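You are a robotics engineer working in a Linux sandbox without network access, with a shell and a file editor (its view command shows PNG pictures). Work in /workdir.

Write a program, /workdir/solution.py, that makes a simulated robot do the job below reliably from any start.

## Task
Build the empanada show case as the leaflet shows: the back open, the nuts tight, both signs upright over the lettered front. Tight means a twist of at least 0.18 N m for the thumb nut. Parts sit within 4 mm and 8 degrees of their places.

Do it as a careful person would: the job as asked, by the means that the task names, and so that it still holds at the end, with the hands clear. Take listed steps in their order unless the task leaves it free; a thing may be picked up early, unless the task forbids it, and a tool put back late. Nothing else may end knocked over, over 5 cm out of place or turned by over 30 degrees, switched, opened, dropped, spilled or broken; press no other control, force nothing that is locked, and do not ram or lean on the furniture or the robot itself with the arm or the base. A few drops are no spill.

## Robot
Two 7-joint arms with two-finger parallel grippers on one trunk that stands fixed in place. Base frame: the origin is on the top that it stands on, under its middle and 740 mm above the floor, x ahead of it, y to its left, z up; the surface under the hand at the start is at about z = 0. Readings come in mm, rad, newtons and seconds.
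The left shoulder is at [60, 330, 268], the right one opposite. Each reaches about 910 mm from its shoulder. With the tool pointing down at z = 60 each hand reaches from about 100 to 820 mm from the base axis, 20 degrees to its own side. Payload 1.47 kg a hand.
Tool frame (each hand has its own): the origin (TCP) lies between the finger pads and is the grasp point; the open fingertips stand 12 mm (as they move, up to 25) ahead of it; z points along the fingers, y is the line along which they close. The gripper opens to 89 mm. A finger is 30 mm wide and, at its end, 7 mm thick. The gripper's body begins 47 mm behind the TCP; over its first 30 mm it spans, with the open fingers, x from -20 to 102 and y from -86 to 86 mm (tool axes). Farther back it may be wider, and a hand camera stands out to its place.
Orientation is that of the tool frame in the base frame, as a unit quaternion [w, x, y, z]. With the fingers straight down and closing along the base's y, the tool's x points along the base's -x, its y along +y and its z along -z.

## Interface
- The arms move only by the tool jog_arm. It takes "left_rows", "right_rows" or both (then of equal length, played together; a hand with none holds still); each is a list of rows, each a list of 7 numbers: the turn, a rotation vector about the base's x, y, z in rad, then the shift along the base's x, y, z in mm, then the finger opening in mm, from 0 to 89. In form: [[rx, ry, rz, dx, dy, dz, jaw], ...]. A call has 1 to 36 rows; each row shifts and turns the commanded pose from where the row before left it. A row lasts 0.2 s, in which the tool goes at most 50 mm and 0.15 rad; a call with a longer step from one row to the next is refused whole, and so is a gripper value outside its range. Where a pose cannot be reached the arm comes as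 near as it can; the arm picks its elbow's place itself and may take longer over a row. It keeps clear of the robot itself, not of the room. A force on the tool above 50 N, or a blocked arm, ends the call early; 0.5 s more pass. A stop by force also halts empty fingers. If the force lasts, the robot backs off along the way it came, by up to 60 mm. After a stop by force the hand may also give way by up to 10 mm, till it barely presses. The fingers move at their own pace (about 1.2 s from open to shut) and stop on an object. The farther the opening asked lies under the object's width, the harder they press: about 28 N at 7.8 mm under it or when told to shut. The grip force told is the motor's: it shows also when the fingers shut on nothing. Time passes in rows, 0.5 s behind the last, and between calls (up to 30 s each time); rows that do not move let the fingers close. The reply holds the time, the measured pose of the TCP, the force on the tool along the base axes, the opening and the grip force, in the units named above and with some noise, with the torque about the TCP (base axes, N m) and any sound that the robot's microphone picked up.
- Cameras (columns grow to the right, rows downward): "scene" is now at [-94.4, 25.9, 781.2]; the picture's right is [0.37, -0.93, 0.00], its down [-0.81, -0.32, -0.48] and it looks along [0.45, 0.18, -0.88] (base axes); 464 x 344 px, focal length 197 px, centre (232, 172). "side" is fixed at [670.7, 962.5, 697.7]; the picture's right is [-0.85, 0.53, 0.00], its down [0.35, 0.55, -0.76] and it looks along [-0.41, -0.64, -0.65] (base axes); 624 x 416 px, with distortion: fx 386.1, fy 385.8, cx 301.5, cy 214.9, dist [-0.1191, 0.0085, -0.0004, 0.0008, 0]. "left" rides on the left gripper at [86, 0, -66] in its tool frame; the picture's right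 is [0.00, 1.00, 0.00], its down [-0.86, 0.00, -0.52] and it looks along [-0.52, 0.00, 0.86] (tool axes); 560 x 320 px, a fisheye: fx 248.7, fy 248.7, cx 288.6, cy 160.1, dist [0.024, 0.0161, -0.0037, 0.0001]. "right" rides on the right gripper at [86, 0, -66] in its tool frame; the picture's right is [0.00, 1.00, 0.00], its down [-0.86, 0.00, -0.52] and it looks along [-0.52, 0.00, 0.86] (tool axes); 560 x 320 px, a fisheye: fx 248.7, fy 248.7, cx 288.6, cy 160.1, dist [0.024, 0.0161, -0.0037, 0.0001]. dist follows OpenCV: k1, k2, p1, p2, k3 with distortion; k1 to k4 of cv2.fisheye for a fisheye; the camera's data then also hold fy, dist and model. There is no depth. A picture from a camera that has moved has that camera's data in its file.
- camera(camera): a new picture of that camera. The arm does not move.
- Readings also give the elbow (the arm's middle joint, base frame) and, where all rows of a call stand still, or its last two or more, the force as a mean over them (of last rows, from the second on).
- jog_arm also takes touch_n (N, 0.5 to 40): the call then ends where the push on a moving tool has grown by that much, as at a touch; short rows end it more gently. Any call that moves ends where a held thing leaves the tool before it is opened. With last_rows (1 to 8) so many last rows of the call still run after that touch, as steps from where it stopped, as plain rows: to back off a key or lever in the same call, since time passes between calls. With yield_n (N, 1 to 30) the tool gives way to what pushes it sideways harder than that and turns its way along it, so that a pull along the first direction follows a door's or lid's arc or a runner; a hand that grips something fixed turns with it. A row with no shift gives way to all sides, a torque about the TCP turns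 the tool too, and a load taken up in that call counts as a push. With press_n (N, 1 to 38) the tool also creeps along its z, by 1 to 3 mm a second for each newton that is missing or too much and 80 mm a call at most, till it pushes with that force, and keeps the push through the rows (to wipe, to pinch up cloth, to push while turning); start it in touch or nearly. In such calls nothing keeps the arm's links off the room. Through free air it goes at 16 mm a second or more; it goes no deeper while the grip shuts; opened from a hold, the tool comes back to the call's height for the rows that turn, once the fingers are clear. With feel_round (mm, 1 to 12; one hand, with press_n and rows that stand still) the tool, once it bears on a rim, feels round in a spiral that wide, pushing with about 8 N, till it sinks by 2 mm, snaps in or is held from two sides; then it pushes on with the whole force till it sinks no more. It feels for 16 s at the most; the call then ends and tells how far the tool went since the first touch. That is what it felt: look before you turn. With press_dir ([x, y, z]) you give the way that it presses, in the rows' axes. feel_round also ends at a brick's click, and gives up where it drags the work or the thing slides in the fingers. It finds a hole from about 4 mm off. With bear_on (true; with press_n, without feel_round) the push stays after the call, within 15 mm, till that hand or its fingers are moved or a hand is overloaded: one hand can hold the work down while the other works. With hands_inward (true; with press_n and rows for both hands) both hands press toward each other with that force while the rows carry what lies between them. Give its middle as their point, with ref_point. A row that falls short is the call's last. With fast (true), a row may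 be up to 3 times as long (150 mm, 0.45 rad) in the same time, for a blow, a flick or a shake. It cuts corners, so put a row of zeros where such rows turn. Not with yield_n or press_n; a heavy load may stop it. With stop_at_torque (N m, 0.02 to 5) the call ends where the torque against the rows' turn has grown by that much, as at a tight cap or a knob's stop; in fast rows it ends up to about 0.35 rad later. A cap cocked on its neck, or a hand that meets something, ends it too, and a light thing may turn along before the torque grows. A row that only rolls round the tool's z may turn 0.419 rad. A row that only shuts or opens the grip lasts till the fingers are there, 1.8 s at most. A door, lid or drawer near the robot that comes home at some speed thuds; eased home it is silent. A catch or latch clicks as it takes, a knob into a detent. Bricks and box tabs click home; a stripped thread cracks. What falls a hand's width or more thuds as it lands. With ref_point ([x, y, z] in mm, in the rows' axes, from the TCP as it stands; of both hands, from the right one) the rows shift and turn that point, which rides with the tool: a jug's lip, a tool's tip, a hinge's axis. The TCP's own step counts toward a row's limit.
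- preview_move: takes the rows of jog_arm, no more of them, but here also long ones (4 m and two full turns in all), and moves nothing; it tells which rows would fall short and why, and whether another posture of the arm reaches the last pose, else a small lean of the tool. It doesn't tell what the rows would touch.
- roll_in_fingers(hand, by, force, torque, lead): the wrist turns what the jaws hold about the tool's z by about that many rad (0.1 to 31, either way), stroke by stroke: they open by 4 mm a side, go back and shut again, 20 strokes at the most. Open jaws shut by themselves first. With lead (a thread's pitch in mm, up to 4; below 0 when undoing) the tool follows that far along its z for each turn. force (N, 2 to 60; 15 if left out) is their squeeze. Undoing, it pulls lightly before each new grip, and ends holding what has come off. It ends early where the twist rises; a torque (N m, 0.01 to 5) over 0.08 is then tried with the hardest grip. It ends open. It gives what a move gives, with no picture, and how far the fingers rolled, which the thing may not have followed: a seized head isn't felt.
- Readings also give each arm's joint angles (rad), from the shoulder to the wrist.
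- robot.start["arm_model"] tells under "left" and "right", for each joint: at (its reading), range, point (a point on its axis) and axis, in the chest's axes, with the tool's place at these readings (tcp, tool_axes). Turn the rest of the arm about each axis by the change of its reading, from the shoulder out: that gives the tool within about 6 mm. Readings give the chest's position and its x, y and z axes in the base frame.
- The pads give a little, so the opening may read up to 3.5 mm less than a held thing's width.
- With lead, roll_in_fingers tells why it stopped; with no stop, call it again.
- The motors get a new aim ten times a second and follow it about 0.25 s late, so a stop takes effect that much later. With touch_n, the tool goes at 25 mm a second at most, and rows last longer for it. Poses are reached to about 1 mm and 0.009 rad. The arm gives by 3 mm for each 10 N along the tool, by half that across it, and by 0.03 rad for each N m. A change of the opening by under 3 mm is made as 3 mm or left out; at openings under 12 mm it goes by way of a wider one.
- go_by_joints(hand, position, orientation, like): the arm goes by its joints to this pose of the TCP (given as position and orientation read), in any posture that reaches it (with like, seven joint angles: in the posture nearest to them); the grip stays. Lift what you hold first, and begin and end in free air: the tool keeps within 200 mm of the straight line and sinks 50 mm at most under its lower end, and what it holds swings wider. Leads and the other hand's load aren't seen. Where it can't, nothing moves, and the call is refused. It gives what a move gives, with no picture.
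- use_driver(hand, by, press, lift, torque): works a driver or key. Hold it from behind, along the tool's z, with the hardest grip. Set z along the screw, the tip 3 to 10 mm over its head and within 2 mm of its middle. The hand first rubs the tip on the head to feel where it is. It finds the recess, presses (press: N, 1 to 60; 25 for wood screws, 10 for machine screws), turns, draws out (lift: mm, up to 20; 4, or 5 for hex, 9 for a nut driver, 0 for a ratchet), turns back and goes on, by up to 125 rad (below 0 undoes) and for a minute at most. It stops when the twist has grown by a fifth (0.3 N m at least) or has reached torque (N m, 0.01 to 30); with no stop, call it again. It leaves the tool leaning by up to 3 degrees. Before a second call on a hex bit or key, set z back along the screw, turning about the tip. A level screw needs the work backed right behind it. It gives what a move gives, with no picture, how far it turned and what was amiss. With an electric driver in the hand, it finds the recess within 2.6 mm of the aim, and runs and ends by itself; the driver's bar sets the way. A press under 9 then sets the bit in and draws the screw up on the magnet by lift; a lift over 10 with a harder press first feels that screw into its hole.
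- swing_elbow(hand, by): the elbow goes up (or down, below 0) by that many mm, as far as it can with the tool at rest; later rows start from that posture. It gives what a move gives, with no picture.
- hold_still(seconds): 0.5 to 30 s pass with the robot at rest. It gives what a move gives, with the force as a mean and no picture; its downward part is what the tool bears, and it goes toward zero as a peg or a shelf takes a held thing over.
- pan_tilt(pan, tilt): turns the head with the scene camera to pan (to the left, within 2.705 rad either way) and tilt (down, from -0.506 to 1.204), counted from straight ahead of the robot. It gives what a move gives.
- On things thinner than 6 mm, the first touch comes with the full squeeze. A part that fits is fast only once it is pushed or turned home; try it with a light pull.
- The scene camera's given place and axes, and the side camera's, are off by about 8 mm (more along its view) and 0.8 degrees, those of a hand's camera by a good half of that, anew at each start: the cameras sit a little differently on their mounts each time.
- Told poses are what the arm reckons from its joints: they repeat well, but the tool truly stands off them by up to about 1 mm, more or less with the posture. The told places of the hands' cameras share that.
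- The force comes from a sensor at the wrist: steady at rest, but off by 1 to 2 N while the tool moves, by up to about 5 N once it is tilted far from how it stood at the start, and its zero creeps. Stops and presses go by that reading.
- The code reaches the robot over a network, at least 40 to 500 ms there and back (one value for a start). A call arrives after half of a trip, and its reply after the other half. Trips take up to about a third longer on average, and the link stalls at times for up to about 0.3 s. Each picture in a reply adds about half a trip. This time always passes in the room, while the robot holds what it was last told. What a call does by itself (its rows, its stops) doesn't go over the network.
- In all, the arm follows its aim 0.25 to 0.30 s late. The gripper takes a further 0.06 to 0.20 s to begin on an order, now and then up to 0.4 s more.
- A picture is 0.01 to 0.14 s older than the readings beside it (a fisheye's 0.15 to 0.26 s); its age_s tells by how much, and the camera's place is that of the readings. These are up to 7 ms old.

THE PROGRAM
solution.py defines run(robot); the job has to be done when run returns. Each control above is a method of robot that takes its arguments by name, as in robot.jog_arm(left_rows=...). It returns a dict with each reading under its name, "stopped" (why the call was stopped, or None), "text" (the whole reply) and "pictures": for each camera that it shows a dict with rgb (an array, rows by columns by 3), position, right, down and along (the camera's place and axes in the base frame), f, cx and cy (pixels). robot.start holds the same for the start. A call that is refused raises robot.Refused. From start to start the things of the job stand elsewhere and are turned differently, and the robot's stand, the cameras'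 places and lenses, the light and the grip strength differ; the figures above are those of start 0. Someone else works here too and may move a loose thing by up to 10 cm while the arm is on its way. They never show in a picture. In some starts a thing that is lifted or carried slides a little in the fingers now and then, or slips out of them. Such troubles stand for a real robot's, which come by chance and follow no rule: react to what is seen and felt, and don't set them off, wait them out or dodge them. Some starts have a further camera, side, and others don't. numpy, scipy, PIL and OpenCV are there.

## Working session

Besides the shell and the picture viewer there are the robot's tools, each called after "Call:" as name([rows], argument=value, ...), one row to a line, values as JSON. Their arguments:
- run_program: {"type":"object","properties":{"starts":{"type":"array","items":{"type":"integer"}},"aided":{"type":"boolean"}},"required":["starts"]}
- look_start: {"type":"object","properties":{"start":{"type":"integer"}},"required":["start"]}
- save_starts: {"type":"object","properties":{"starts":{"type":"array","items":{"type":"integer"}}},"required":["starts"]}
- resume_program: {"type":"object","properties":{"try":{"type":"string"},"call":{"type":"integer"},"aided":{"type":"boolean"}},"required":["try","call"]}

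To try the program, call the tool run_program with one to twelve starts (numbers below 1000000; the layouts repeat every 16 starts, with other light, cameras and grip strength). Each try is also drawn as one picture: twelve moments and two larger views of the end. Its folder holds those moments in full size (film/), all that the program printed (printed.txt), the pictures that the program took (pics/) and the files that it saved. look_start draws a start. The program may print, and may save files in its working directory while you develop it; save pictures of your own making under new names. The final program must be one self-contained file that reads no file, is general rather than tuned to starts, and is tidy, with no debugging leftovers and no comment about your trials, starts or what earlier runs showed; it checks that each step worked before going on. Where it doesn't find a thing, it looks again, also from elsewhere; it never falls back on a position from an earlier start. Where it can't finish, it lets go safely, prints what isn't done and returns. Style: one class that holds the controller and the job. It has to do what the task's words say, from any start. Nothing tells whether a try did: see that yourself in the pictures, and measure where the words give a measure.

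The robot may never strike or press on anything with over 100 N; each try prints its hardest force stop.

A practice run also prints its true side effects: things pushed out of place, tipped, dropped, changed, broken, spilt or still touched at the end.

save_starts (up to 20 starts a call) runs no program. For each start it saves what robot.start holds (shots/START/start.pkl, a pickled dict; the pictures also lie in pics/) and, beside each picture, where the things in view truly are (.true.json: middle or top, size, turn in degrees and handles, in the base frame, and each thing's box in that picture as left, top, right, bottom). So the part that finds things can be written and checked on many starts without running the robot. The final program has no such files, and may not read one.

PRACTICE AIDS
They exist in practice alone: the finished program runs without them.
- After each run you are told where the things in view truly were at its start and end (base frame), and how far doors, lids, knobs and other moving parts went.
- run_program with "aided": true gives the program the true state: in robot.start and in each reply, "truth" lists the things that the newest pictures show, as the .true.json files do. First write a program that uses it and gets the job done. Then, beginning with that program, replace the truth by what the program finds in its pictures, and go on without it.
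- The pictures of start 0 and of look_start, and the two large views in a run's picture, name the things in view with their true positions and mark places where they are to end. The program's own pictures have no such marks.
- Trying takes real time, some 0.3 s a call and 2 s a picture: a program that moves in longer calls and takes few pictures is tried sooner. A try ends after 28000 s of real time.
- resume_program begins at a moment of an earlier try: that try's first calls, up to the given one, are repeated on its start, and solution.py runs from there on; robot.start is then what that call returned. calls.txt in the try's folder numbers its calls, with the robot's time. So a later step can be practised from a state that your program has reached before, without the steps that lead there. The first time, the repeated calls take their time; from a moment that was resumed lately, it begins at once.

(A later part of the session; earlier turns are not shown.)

```bash
cd /workdir && ls && cat mk.sh && wc -l src/*.py && cat src/a_head.py src/b_move.py
```

```text
__pycache__
bak
cal.pkl
cal0.pkl
cal0.py
cal1.py
cam.py
data.py
ds.py
e1.py
e2.py
e3.py
ed.py
eng.py
ex1.py
ex2.py
geo.py
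lg
lg.sh
lib.py
mk.sh
mont.py
o0
o1
off.py
ph.py
pics
rum_pane.pkl
rum_sign.pkl
runs
shots
show.py
solution.py
spots.pkl
src
start0
stock.pkl
t.py
t10.py
t11.py
t12.py
t2.py
t3.py
t4.py
t5.py
t6.py
t7.py
t8.py
t9.py
tmp
v
x1.py
x10.py
x11.py
x12.py
x2.py
x3.py
x4.py
x5.py
x6.py
x7.py
x8.py
x9.py
#!/bin/bash
# mk.sh [final | python expression for ONLY] [experiment file]
cd /workdir; cat src/a_head.py src/b_move.py src/b_see.py src/c_*.py > solution.py
if [ "$1" != final ]; then cat src/dev.py >> solution.py; echo "ONLY = ${1:-None}" >> solution.py; [ -n "$2" ] && cat $2 >> solution.py; fi
python3 -m py_compile solution.py && wc -l solution.py
   425 src/a_head.py
   280 src/b_move.py
   260 src/b_see.py
   205 src/c_find.py
   258 src/c_hand.py
   289 src/c_job.py
   162 src/dev.py
  1879 total
"""Builds the empanada show case.

Things are found in the pictures of a hand camera: roughly by colour and shape on
a plan of the table, then exactly by fitting their edges. Lengths are in mm and
angles in degrees. Poses are 4 x 4 matrices in the robot's base frame. A thing's
own frame lies in the middle of its underside, with x along its length; the case
has its lettered front towards its -y.
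"""
import itertools
from contextlib import suppress
from functools import lru_cache
from types import SimpleNamespace

import cv2
import numpy as np
from numpy.linalg import inv, norm
from scipy.ndimage import gaussian_filter
from scipy.optimize import least_squares
from scipy.spatial.transform import Rotation

# Half length, half width and height.
SIZE = {
    'base': (120, 80, 27), 'roof': (120, 80, 8), 'whole case': (120, 80, 147), 'tray': (75, 42.5, 20),
    'tea light': (19, 19, 16), 'nut': (13, 13, 13), 'post': (12, 12, 120),
    'long pane': (94.5, 2, 118), 'short pane': (54.5, 2, 118),
    'black sign': (28, 3, 44), 'yellow sign': (28, 3, 44),
    'post rack': (113.5, 20, 8), 'pane rack': (109, 56, 8), 'sign rack': (39, 39.5, 8),
}
COUNT = {'tea light': 2, 'post': 4, 'short pane': 2, 'nut': 4}
ROUND = ('tea light', 'nut')
PANES = ('long pane', 'short pane')
SIGNS = ('black sign', 'yellow sign')
RACKS = {
    'pane rack': [('long pane', 0, 45), ('short pane', 45, 0), ('short pane', -45, -45)],
    'post rack': [('post', x, 0) for x in (-90, -30, 30, 90)],
    'sign rack': [('yellow sign', 0, 24), ('black sign', 0, -24)],
}
RODS = [(102, -62), (102, 62), (-102, 62), (-102, -62)]
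RINGS = (-28, 28)
HOLDERS = {'black sign': (-42, -52), 'yellow sign': (42, -52)}
HANDLE = 4  # how far the roof's handle lies behind its middle
DECK, LEDGE, EAVES, ROOF_TOP, HOLDER_TOP, ROD_TOP = 27, 53, 147, 155, 166, 167  # heights of the case
COLLAR = 4  # height of the narrow foot of a nut
PITCH = 1.0  # of the rods' thread
TIGHT = 0.24  # N m

# Height of the TCP over the thing's underside, its width there, and the opening to come with.
GRASP = {
    'tea light': (31, 38, 58), 'tray': (16.5, 85, 89), 'post': (105, 24, 42),
    'long pane': (105, 4, 30), 'short pane': (105, 4, 30), 'roof': (37, 20, 46),
    'nut': (28.5, 26, 46), 'black sign': (46, 6, 24), 'yellow sign': (46, 6, 24),
}
SEARCH = (0, 1.2, -1.2, 2.4, -2.4, 0.6, -0.6, 3.6, -3.6)  # sideways offsets at which a slot is tried
CRUISE = 315  # height at which the TCP crosses the table
ELBOW = 500  # height under which the elbow is swung up again
SURVEY = [(400, 560, 180), (300, 400, 90), (400, 300, 180), (300, 200, -90),
          (220, -20, -90), (300, -170, 180), (380, 0, 180)]  # x, y and yaw of the hand

# Colour contrasts that mark an edge; ANY takes every change of colour.
RED, WARM, YELLOW, DARK, BLACK, ANY = (1, -.5, -.5), (1, 0, -1), (.3, .7, -1), (-.5, -.5, 0), (-1.3, 0, .8), (0, 0, 0)

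DOWN = np.diag([-1.0, 1.0, -1.0, 1.0])  # the tool with its fingers straight down
TABLE = ((0, -360), (640, 720))  # the area in which things are sought
BEYOND = (-200, 600)  # a spot off the table, behind the robot's left shoulder
BENCH = ((210, -180), (360, 560))  # the area in which things may be set down


class Trouble(Exception):
    """A step did not go as planned."""


class OutOfReach(Trouble):
    """The arm could not follow."""


class Thing(SimpleNamespace):
    """A part or a rack: its kind, its pose, and its slot (rack, x, y) if it stands in one."""

    def __init__(self, kind, where, slot=None):
        super().__init__(kind=kind, where=where, slot=slot)

    @property
    def astray(self):
        """Whether it is neither in its rack nor, if it has none, upright on the table."""
        if self.kind in ('post', *PANES, *SIGNS):
            return not self.slot
        return norm(self.where[2] - [0, 0, 1, 0]) > 0.01


def pose(x=0, y=0, z=0, roll=0, pitch=0, yaw=0):
    """A shift and a turn, the latter given as a rotation vector."""
    matrix = np.eye(4)
    matrix[:3, :3] = cv2.Rodrigues(np.radians([float(roll), pitch, yaw]))[0]
    matrix[:3, 3] = x, y, z
    return matrix


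def at(frame, points):
    return np.asarray(points, float) @ frame[:3, :3].T + frame[:3, 3]


def heading(frame):
    return np.degrees(np.arctan2(frame[1, 0], frame[0, 0]))


def slant(frame):
    """How far a frame's z is from the upright, up or down."""
    return np.degrees(np.arccos(min(1, abs(frame[2, 2]))))


def apart(a, b):
    """Distance of two poses in plan."""
    return norm(a[:2, 3] - b[:2, 3])


def difference(a, b):
    """The shift and the rotation vector that lead from pose a to pose b."""
    return np.r_[b[:3, 3] - a[:3, 3], Rotation.from_matrix(b[:3, :3] @ a[:3, :3].T).as_rotvec(degrees=True)]


def between(a, b, share):
    change = share * difference(a, b)
    result = pose(0, 0, 0, *change[3:]) @ a
    result[:3, 3] = a[:3, 3] + change[:3]
    return result


def nearest(poses, other):
    return min(poses, key=lambda where: norm(difference(where, other)[3:]))


def halves(kind):
    return np.multiply(SIZE[kind], (1, 1, 0.5))


def middle(kind, where):
    return where @ pose(z=halves(kind)[2])


def flipped(kind, where):
    """The pose of a thing turned upside down in its place."""
    return where @ pose(z=SIZE[kind][2], roll=180)


def turns(kind):
    """The turns about the upright after which a thing has the same outline."""
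    return range(0, 360, 15 if kind in ROUND else 90 if kind in ('post', 'sign rack') else 180)


def ramp(value, zero, one):
    return np.clip((value - zero) / (one - zero), 0, 1)


def fingertip(opening):
    """How far the fingertips stand ahead of the TCP."""
    return np.interp(opening, (0, 26, 38, 60, 89), (24.7, 25.2, 24.2, 21.0, 12.2))


def block(low, high, step):
    """Points that fill a box."""
    axes = [np.linspace(a, b, int(np.ceil((b - a) / step)) + 1) for a, b in zip(low, high)]
    return np.stack(np.meshgrid(*axes), -1).reshape(-1, len(axes))


@lru_cache(maxsize=16)
def hand_points(opening):
    """Points that fill the hand and its camera, in the tool's frame."""
    gap, tip = opening / 2, fingertip(opening)
    finger = np.vstack([block((-15, gap, tip - 14), (15, gap + 8, tip), 6),
                        block((-15, gap, tip - 40), (15, gap + 16, tip - 14), 8),
                        block((-15, gap, -47), (15, gap + 44, tip - 42), 8)])
    boxes = [((-22, -42 - gap, -77), (22, 42 + gap, -47)), ((-42, -58, -250), (42, 58, -77)),
             ((70, -17, -100), (108, 17, -52)), ((-57, -20, -135), (100, 20, -77))]
    return np.vstack([finger, finger * [1, -1, 1], *(block(low, high, 10) for low, high in boxes)])


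def bulk(kind):
    """Upright boxes that hold a thing: rows of x, y, half length, half width and height."""
    boxes = [(0, 0, *SIZE[kind])]
    if kind == 'base':
        boxes += [(x, y, 3, 3, ROD_TOP) for x, y in RODS] + [(x, 0, 12, 48, LEDGE + 9) for x in (-70, 70)]
    if kind == 'roof':
        boxes += [(0, HANDLE, 28, 10, 34)] + [(x, y, 32, 7, 19) for x, y in HOLDERS.values()]
    if kind == 'tray':
        boxes = [(0, 0, 75, 42.5, 2)] + [box for k in (1, -1) for box in ((71 * k, 0, 4, 42.5, 20), (0, 38.5 * k, 75, 4, 20))]
    for part, x, y in RACKS.get(kind, []):
        boxes += [(x, y, 3, 3, 26) if part == 'post' else (x, y, SIZE[part][0] + 7, 9, 26 if part in PANES else 20)]
    return boxes


def corners(kind):
    """The corners of a thing, about its middle."""
    return halves(kind) * list(itertools.product((-1, 1), repeat=3))


def rested(kind, where, slack):
    """A pose made level and put on the table, where that raises or lowers no corner by more than the slack."""
    centre = middle(kind, where)
    axis = abs(centre[2, :3]).argmax()
    x, y, _ = np.degrees(centre[:3, axis] * np.sign(centre[2, axis]))
    level = pose(*centre[:3, 3], roll=y, pitch=-x) @ pose(*-centre[:3, 3]) @ centre
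    if abs(at(level, corners(kind)) - at(centre, corners(kind)))[:, 2].max() > slack:
        return where
    if level[2, 3] < halves(kind)[axis] + slack:
        level[2, 3] = halves(kind)[axis]
    return level @ pose(z=-halves(kind)[2])


def pinches(kind, where, leans):
    """Tool poses that take a post or a sign by its flanks near its top, leaning by some angles from its upright.

    One corner of the fingertips reaches nearly across the thing. A post has two tops.
    """
    if kind == 'post':
        height, depth, tip, ends, sides = 98, 9, 25, (where, flipped(kind, where)), turns(kind)
    else:
        height, depth, tip, ends, sides = 37, 2.5, 21.5, (where,), (90, 270)
    return [end @ pose(z=height, yaw=turn) @ pose(-side * depth, pitch=side * lean) @ pose(15 * side, 0, tip) @ DOWN
            if lean <= 90 else end @ pose(z=height - 30, yaw=turn) @ pose(-side * depth, pitch=side * lean) @ pose(-15 * side, 0, tip) @ DOWN
            for end in ends for turn in sides for side in (1, -1) for lean in leans]


def rim_pinches(kind, where, lean, inset):
    """Tool poses that take a round thing by its rim, leaning by an angle from its upright.

    Its middle lies inside the fingertips' corner that is away from the camera, by an inset.
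    """
    centre = where @ pose(z=(SIZE[kind][2] + COLLAR * (kind == 'nut')) / 2)
    spin = np.degrees(np.arctan2(where[2, 1], where[2, 0]))  # keeps the fingers' closing line level
    return [centre @ pose(yaw=spin + turn) @ pose(pitch=-lean) @ pose(inset - 16, 0, 27 - 1.25 * inset) @ DOWN
            for turn in (turns(kind) if slant(where) < 45 else (0, 180))]


def edge_bites(kind, where):
    """Places at which a pane can be taken and then stood upright.

    Each is the pane's pose with that edge as its top, a frame on the edge with z towards the hand and y on the
    upper side, the turn of the hand that keeps its camera off the pane, and how far the hand is from square.
    """
    half, _, height = SIZE[kind]
    places = [(x, height, 0, 0) for x in np.linspace(17 - half, half - 17, 7)]
    for k in (1, -1):
        places += [(k * x, height, k * lean, lean) for x in (0, half / 2, half - 12) for lean in (22, 45)]
        places += [(k * half, height - down, k * 55, 35) for down in (15, 40)]
    bites = []
    for end in (where, flipped(kind, where)):
        end = end @ pose(yaw=180 * (end[2, 1] < 0))
        bites += [(end, end @ pose(x, 0, z, pitch=lean), side, askew)
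                  for x, z, lean, askew in places for side in (0, 180) if lean * (side - 90) <= 0]
    return bites


def moved(frame, edges):
    return np.c_[at(frame, edges[:, :3]), edges[:, 3:6] @ frame[:3, :3].T, edges[:, 6:]]


# An edge is a row of point, direction and contrast, with the thing on its left.

def line(a, b, count, contrast=ANY):
    a, b = np.array(a, float), np.array(b, float)
    share = (np.arange(count)[:, None] + 0.5) / count
    return np.hstack([a + share * (b - a), np.tile([*(b - a) / norm(b - a), *contrast], (count, 1))])


def circle(x, y, z, radius, count, contrast=ANY):
    angle = np.linspace(0, 2 * np.pi, count, endpoint=False)
    c, s, o = np.cos(angle), np.sin(angle), np.zeros(count)
    return np.c_[x + radius * c, y + radius * s, z + o, -s, c, o, np.tile(contrast, (count, 1))]


def rounded(edges, radius, eye):
    """The outline, seen from the eye, of edges that are rounded by a radius."""
    outward = np.cross(edges[:, 3:6], eye - edges[:, :3])
    return np.c_[edges[:, :3] + radius * outward / norm(outward, axis=1)[:, None], edges[:, 3:]]


def tube(axis, radius, eye):
    return rounded(np.vstack([axis, axis * [1, 1, 1, -1, -1, -1, 1, 1, 1]]), radius, eye)


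def rim(half_x, half_y, top, inset, step, contrast=ANY, foot=None, eye=None, x=0, y=0):
    """The sides of a rectangle; with a foot, those that face the eye are taken down there."""
    sides = []
    for normal, out, half in (((1, 0), half_x, half_y), ((0, 1), half_y, half_x),
                              ((-1, 0), half_x, half_y), ((0, -1), half_y, half_x)):
        centre = np.array([x + out * normal[0], y + out * normal[1], top], float)
        if foot is not None and (eye - centre)[:2] @ normal > 0:
            centre[2] = foot
        along = np.array([-normal[1], normal[0], 0]) * max(half - inset, 0.5)
        sides.append(line(centre - along, centre + along, max(2, int(2 * norm(along) / step)), contrast))
    return np.vstack(sides)


def flanks(half_x, half_y, low, high, count, eye, contrast=ANY):
    """The two upright edges that bound a box as seen from the eye."""
    feet = np.array(list(itertools.product((-half_x, half_x), (-half_y, half_y))))
    sight = (feet - eye[:2]) @ [1, 1j]
    bearing = np.angle(sight / -(eye[0] + 1j * eye[1]))
    left, right = feet[bearing.argmax()], feet[bearing.argmin()]
    return np.vstack([line((*left, high), (*left, low), count, contrast),
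                      line((*right, low), (*right, high), count, contrast)])


def trim(kind):
    """The red lines on a pane: left, right, top and bottom."""
    x = SIZE[kind][0] - 13.6
    return np.vstack([line((side, 0, 20), (side, 0, 98), 16, RED) for side in (-x, x)]
                     + [line((6 - x, 0, z), (x - 6, 0, z), 24, RED) for z in (109.5, 8.5)])


def silhouette(kind, eye, contrast):
    """The edges that bound a box-shaped thing as seen from the eye."""
    edges = []
    for shift in range(3):
        frame = pose(z=SIZE[kind][2] / 2)
        frame[:3, :3] = np.roll(np.eye(3), shift, 1)
        a, b, c = np.roll(halves(kind), shift)
        edges.append(moved(frame, flanks(a, b, -0.9 * c, 0.9 * c, int(c / 3) + 1, at(inv(frame), eye), contrast)))
    return np.vstack(edges)


def drum(radius, low, high, count, eye):
    """The edges of a cylinder that show from an eye."""
    ends = []
    for z, shows in ((high, eye[2] > high), (low, eye[2] < low)):
        end = circle(0, 0, z, radius - 0.3 * shows, count)
        facing = ((eye - end[:, :3]) * end[:, :3])[:, :2].sum(1) > 0
        ends.append(end if shows else end[facing][::2])
    return np.vstack(ends)


def outline(kind, eye, fallen):
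    """The edges of a thing that show from an eye, both in the thing's frame."""
< truncated lines 411-499 >
...ult_rng(0).uniform(-spread, spread, (3000, 3))
    beyond = norm(points, axis=1) - half[0] if kind in ROUND else np.where(spread, abs(points) - half, -99).max(1)
    tint = {'post': 'ribbed', 'black sign': 'black', 'tray': 'dark', 'roof': 'wood'}.get(kind, 'yellow')
    return tint, points[(-12 < beyond) & (beyond < -2)][:50], points[(3 < beyond) & (beyond < 12)][:70]


class Builder:
    """Does the job with the left hand; the right one stays out of the way."""

    def __init__(self, robot):
        self.robot = robot
        self.reading = dict(robot.start)
        self.mount = np.eye(4)  # the camera's true place, seen from the told one
        self.white = None  # the camera's colour cast
        self.case = None  # pose of the base
        self.loose, self.built = [], []  # things on the table, and on the case in its frame
        self.held = self.hold = None  # the thing in the hand, and its pose in the tool's frame
        self.width, self.opening = 0, 89  # the width of what the fingers last took, and the opening that frees it
        self.cruise = CRUISE
        self.brink = -np.inf  # x of the table's near edge, once it has been felt
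        self.tried = []  # poses of the tool that the present step has used
        self.use('left')

    # ---------------------------------------------------------------- moving

    def use(self, hand):
        self.hand, self.model = hand, self.robot.start['arm_model'][hand]
        self.shoulder = np.add(self.robot.start['chest position'], self.model['point'][0])
        self.aim, self.jaw = self.tool(), min(self.read('width'), 89)

    def call(self, control, **arguments):
        reply = getattr(self.robot, control)(**arguments)
        self.reading.update(reply)
        return reply

    def read(self, name):
        return self.reading[f'{self.hand}_{name}']

    def tool(self):
        """The measured pose of the tool."""
        tool = pose(*self.read('position'))
        tool[:3, :3] = Rotation.from_quat(np.roll(self.read('orientation'), -1)).as_matrix()
        return tool

    def rows(self, path, jaws):
        changes = [difference(a, b) for a, b in zip([self.aim, *path], path)]
        return [np.r_[np.radians(c[3:]), c[:3], jaw].tolist() for c, jaw in zip(changes, jaws)]

    def follow(self, path, jaws=None, **options):
        """Leads the tool through a path of one pose a row; tells whether nothing stopped it."""
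        jaws = jaws or [self.jaw] * len(path)
        for first in range(0, len(path), 36):
            start, part = self.aim, path[first:first + 36]
            reply = self.call('jog_arm', **{f'{self.hand}_rows': self.rows(part, jaws[first:])}, **options)
            self.aim, self.jaw = part[-1], jaws[first + len(part) - 1]
            short = 'out of reach' in reply['text']
            if "on the row's line" in reply['text']:
                passed = [between(a, b, k / 20) for a, b in zip([start, *part], part) for k in range(21)]
                self.aim = min(passed, key=lambda where: norm(difference(where, self.tool())))
            elif reply['stopped'] or short or 'press_n' in options:
                self.aim = self.tool()
            if self.held and not self.gripping():
                kind, self.held = self.held.kind, None
                self.loose.append(Thing(kind, pose(z=1) @ self.aim @ self.hold))
                raise Trouble(f'the {kind} left the fingers')
            if short:
                raise OutOfReach('the arm could not reach')
            if reply['stopped']:
                return False
        return True

    def straight(self, target, step):
        change = difference(self.aim, target)
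        count = int(max(norm(change[:3]) / step, norm(change[3:]) / min(step, 8))) + 1
        return [between(self.aim, target, (k + 1) / count) for k in range(count)]

    def lead(self, target, step, **options):
        """Moves straight; an arm that falls short gets more tries to find a place for its elbow."""
        for _ in range(2):
            with suppress(OutOfReach):
                return self.follow(self.straight(target, step), **options)
        return self.follow(self.straight(target, step), **options)

    def move(self, target, step=40):
        """Moves straight through free air."""
        for _ in range(2):
            if not self.lead(target, step):
                raise Trouble('the hand met something')
            miss = difference(target, self.tool())
            if norm(miss[:3]) < 2 and norm(miss[3:]) < 1:
                return
            self.aim = self.tool()  # a press has left the commanded pose elsewhere

    def touch(self, target, force=3, step=3):
        """Moves slowly and straight; tells whether the tool touched something on its way."""
        touched = not self.lead(target, step, touch_n=force)
        if not touched and norm(difference(target, self.tool())[:3]) > 8:
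            self.aim = self.tool()
            raise OutOfReach('the arm stopped short')
        return touched

    def feel(self, radius):
        """Feels round for the way in, pressing down."""
        self.follow([self.aim] * 3, press_n=8, feel_round=radius)

    def grip(self, opening):
        self.follow([self.aim], [float(np.clip(opening, 0, 89))])

    def gripping(self):
        return -2.5 < self.read('width') - self.width < 2

    def backed(self, tool):
        """The tool drawn back along its fingers and up to cruising height."""
        tool = tool @ pose(z=np.clip((self.cruise - tool[2, 3]) / tool[2, 2], -160, 0))
        return pose(z=max(0, self.cruise - tool[2, 3])) @ tool

    def polar(self, tool):
        """A pose as bearing and distance from the shoulder, height, and twist of the wrist."""
        x, y = tool[:2, 3] - self.shoulder[:2]
        bearing, yaw = np.degrees([np.arctan2(y, x), np.arctan2(-tool[0, 1], tool[1, 1])])
        return np.array([bearing, np.hypot(x, y), tool[2, 3], (yaw - bearing) % 360 - 180])

    def upright(self, bearing, distance, height, twist):
        return (pose(*self.shoulder[:2], yaw=bearing) @ pose(distance, 0, height, yaw=twist + 180)) @ DOWN

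    def posture(self, target):
        """Joint angles for a pose, with the elbow over the line from shoulder to hand if the wrist allows it."""
        points, axes = np.array(self.model['point']), np.array(self.model['axis'])
        home = pose(*self.model['tcp'])
        home[:3, :3] = np.transpose(self.model['tool_axes'])

        def miss(angles):
            arm = pose(*self.robot.start['chest position'])
            for turn, point, axis in zip(np.degrees(angles - self.model['at']), points, axes):
                arm = arm @ pose(*point, *turn * axis) @ pose(*-point)
            return np.r_[((arm @ home - target) / [1, 1, 1, 300]).ravel(), angles[2] / 30, max(0, abs(angles[6]) - 2.9)]

        bearing, _, _, twist = np.radians(self.polar(target))
        return least_squares(miss, [bearing * axes[0, 2], 0, 0, 1.8, 0, 1.4, twist * axes[6, 2]]).x

    def rise(self):
        """Draws the hand back to cruising height, if need be towards the middle of the table."""
        for share in (0, 0.2, 0.5):
            if self.aim[2, 3] < self.cruise - 3:
                target = self.backed(self.aim)
                target[:2, 3] += share * (np.mean(TABLE, 0) - target[:2, 3])
                with suppress(OutOfReach):
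                    self.move(target)

    def sweep(self, target, shares):
        """Poses on a way round the shoulder to a target, at shares of that way."""
        start, end = self.polar(self.aim), self.polar(target)
        leans = inv(self.upright(*start)) @ self.aim, inv(self.upright(*end)) @ target
        return [self.upright(*start + share * (end - start)) @ between(*leans, share) for share in shares]

    def glide(self, target):
        """Sweeps round the shoulder to a pose, starting and stopping gently."""
        coarse = self.sweep(target, np.linspace(0, 1, 11))
        pace = max(max(norm(change[:3]) / 46, norm(change[3:]) / 8) for change in map(difference, coarse, coarse[1:]))
        speeds = np.r_[0.3, 0.7, np.ones(int(10 * pace)), 0.7, 0.3]
        if not self.follow(self.sweep(target, np.cumsum(speeds) / speeds.sum())):
            raise Trouble('the hand met something')

    def lift_elbow(self):
        """Swings the elbow up again; it drifts aside in long moves, most of all if the hand leans."""
        if self.read('elbow')[2] < ELBOW:
            with suppress(self.robot.Refused):
                self.call('swing_elbow', hand=self.hand, by=200)

    def descend(self, target):
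        """Moves straight down through free air, with a leaning hand in stages."""
        for share in (1 / 3, 1 / 2, 0.85) if slant(target) > 8 and self.aim[2, 3] > target[2, 3] + 100 else ():
            self.move(between(self.aim, target, share))
            self.lift_elbow()
        self.move(target)

    def travel(self, target):
        """Rises, then crosses the table to a high pose: by the joints, or with a load in an even sweep."""
        self.rise()
        if not self.held:
            turn = np.roll(Rotation.from_matrix(target[:3, :3]).as_quat(), 1)
            with suppress(self.robot.Refused):
                stopped = self.call('go_by_joints', hand=self.hand, position=target[:3, 3].tolist(),
                                    orientation=turn.tolist(), like=self.posture(target).tolist())['stopped']
                self.aim = self.tool() if stopped else target
                if not stopped:
                    return
        for share in (1 / 3, 1 / 2, 1) if max(slant(self.aim), slant(target)) > 8 else (1,):
            self.glide(self.sweep(target, [share])[0])
            self.lift_elbow()

    # ---------------------------------------------------------------- choosing poses

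    def things(self, ignore=None):
        """The kind and pose of all that is known."""
        return ([(thing.kind, thing.where) for thing in self.loose if thing is not ignore]
                + [(thing.kind, self.case @ thing.where) for thing in self.built]
                + [('base', self.case)] + [('whole case', self.case)] * len(self.has('roof')))

    def fellows(self, kind):
        return [(other, where) for other, where in self.things() if other == kind]

    @staticmethod
    def gaps(points, things):
        """How far each of some points keeps from some things."""
        gaps = np.full(len(points), 99.0)
        for kind, where in things:
            if norm(np.clip(where[:3, 3], points.min(0), points.max(0)) - where[:3, 3]) < 250:
                local = at(inv(where), points)
                for x, y, half_x, half_y, top in bulk(kind):
                    gaps = np.minimum(gaps, (abs(local - [x, y, top / 2]) - [half_x, half_y, top / 2]).max(1))
        return gaps

    def room(self, points, ignore=None):
        return self.gaps(points, self.things(ignore)).min()

    def berth(self, points):
        """About how far each of some points keeps from the robot's shoulders and its mast."""
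        x, y, z = self.shoulder
        columns = ((x, y, 50, 0, z + 60), (x + 12, y, 61, 0, 30), (x, -y, 64, 0, z),
                   (x, -y, 125, z - 90, z + 130), (0, 0, 25, 0, 800), (20, 0, 55, 0, 115))
        return np.min([np.max([norm(points[:, :2] - [x, y], axis=1) - radius, low - points[:, 2], points[:, 2] - high], 0)
                       for x, y, radius, low, high in columns], 0)

    def wrist(self, tool):
        """About where the hand ends, where the wrist bends, and a point of the forearm."""
        end = at(tool, [0, 0, -247])
        inward = np.r_[self.shoulder[:2] - end[:2], 0]
        across = inward - tool[:3, 2] * (inward @ tool[:3, 2])
        bend = end + 76 * across / norm(across)
        return np.array([end, bend, bend + 80 * inward / norm(inward) + [0, 0, 50]])

    def strain(self, tool):
        """How ill a pose suits the arm, in the same coin as millimetres of missing room."""
        reach = norm(self.wrist(tool)[1] - self.shoulder)
        twist = abs(self.polar(tool)[3])
        return max(0, 165 - reach) + max(0, reach - 630) * 2 + max(0, twist - 140) + 40 * (twist > 165)

    def cost(self, tool, opening, ignore=None):
        """How bad a pose is; without room for the hand it is infinitely so.

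        Good ones are easy for the arm, upright, not tried yet, and keep away from the leaflet behind the things.
        """
        if tool[2, 2] > -0.47:
            return np.inf
        back, high = tool @ pose(z=-50), self.backed(tool)
        way = [tool] if slant(tool) < 3 else [tool, back, between(back, high, 0.35)]
        points = np.vstack([at(where, hand_points(opening)) for where in way])
        x, y, z = points.T
        if ((z < 0) & (x > self.brink - 3)).any():
            return np.inf
        room = min(self.room(points, ignore), self.room(self.wrist(tool), ignore) - 60)
        if room < -1:
            return np.inf
        room = min(room, self.berth(points).min() - 3)
        return (max(0, 20 - room) + 4 * max(0, 4 - room) + 100 * (room < -1) + max(map(self.strain, [*way, high]))
                + sum(max(0, 35 - norm(difference(tool, other)) / 2) for other in self.tried)
                + 12 * (slant(tool) > 8) + slant(tool) / 5 + ((x - 0.3 * z - 400)[y < 330].max(initial=0) / 35) ** 2
                + abs(self.polar(tool)[3] - self.polar(self.aim)[3]) / 120)

    def reachable(self, stops, path=()):
        """Tells whether the tool can follow a path and then go straight to each of some poses."""
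        starts = [[self.aim, *path][-1], *stops]
        path = [*path, *(between(a, b, share) for a, b in zip(starts, stops) for share in np.linspace(0, 1, 9)[1:])]
        rows = self.rows(path, itertools.repeat(self.jaw))
        return 'every row is in reach' in self.call('preview_move', **{f'{self.hand}_rows': rows})['text']

    def go_over(self, groups, opening, ignore=None, lift=0):
        """Brings the hand high over the best of some poses that it can reach and leave, and returns that pose.

        The poses come in groups, of which each is a worse choice than the one before.
        """
        rated = [(self.cost(tool, opening, ignore) + 55 * rank, tool) for rank, tools in enumerate(groups)
                 for tool in sorted(tools, key=lambda tool: self.strain(tool) + 999 * (tool[2, 2] > -0.47))[:240]]
        rated = sorted((pair for pair in rated if pair[0] < np.inf), key=lambda pair: pair[0])
        for rank, (_, tool) in enumerate(rated[:80]):
            high = pose(z=self.cruise - tool[2, 3]) @ tool if self.held else self.backed(tool)
            stops = [tool, pose(z=lift) @ tool, self.backed(pose(z=lift) @ tool)]
            with suppress(OutOfReach):
                if rank < 2 or self.reachable(stops, self.sweep(high, np.linspace(0.1, 1, 10))):
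                    self.travel(high)
                    if self.reachable(stops):
                        return tool
        raise OutOfReach('the arm could not reach')
```

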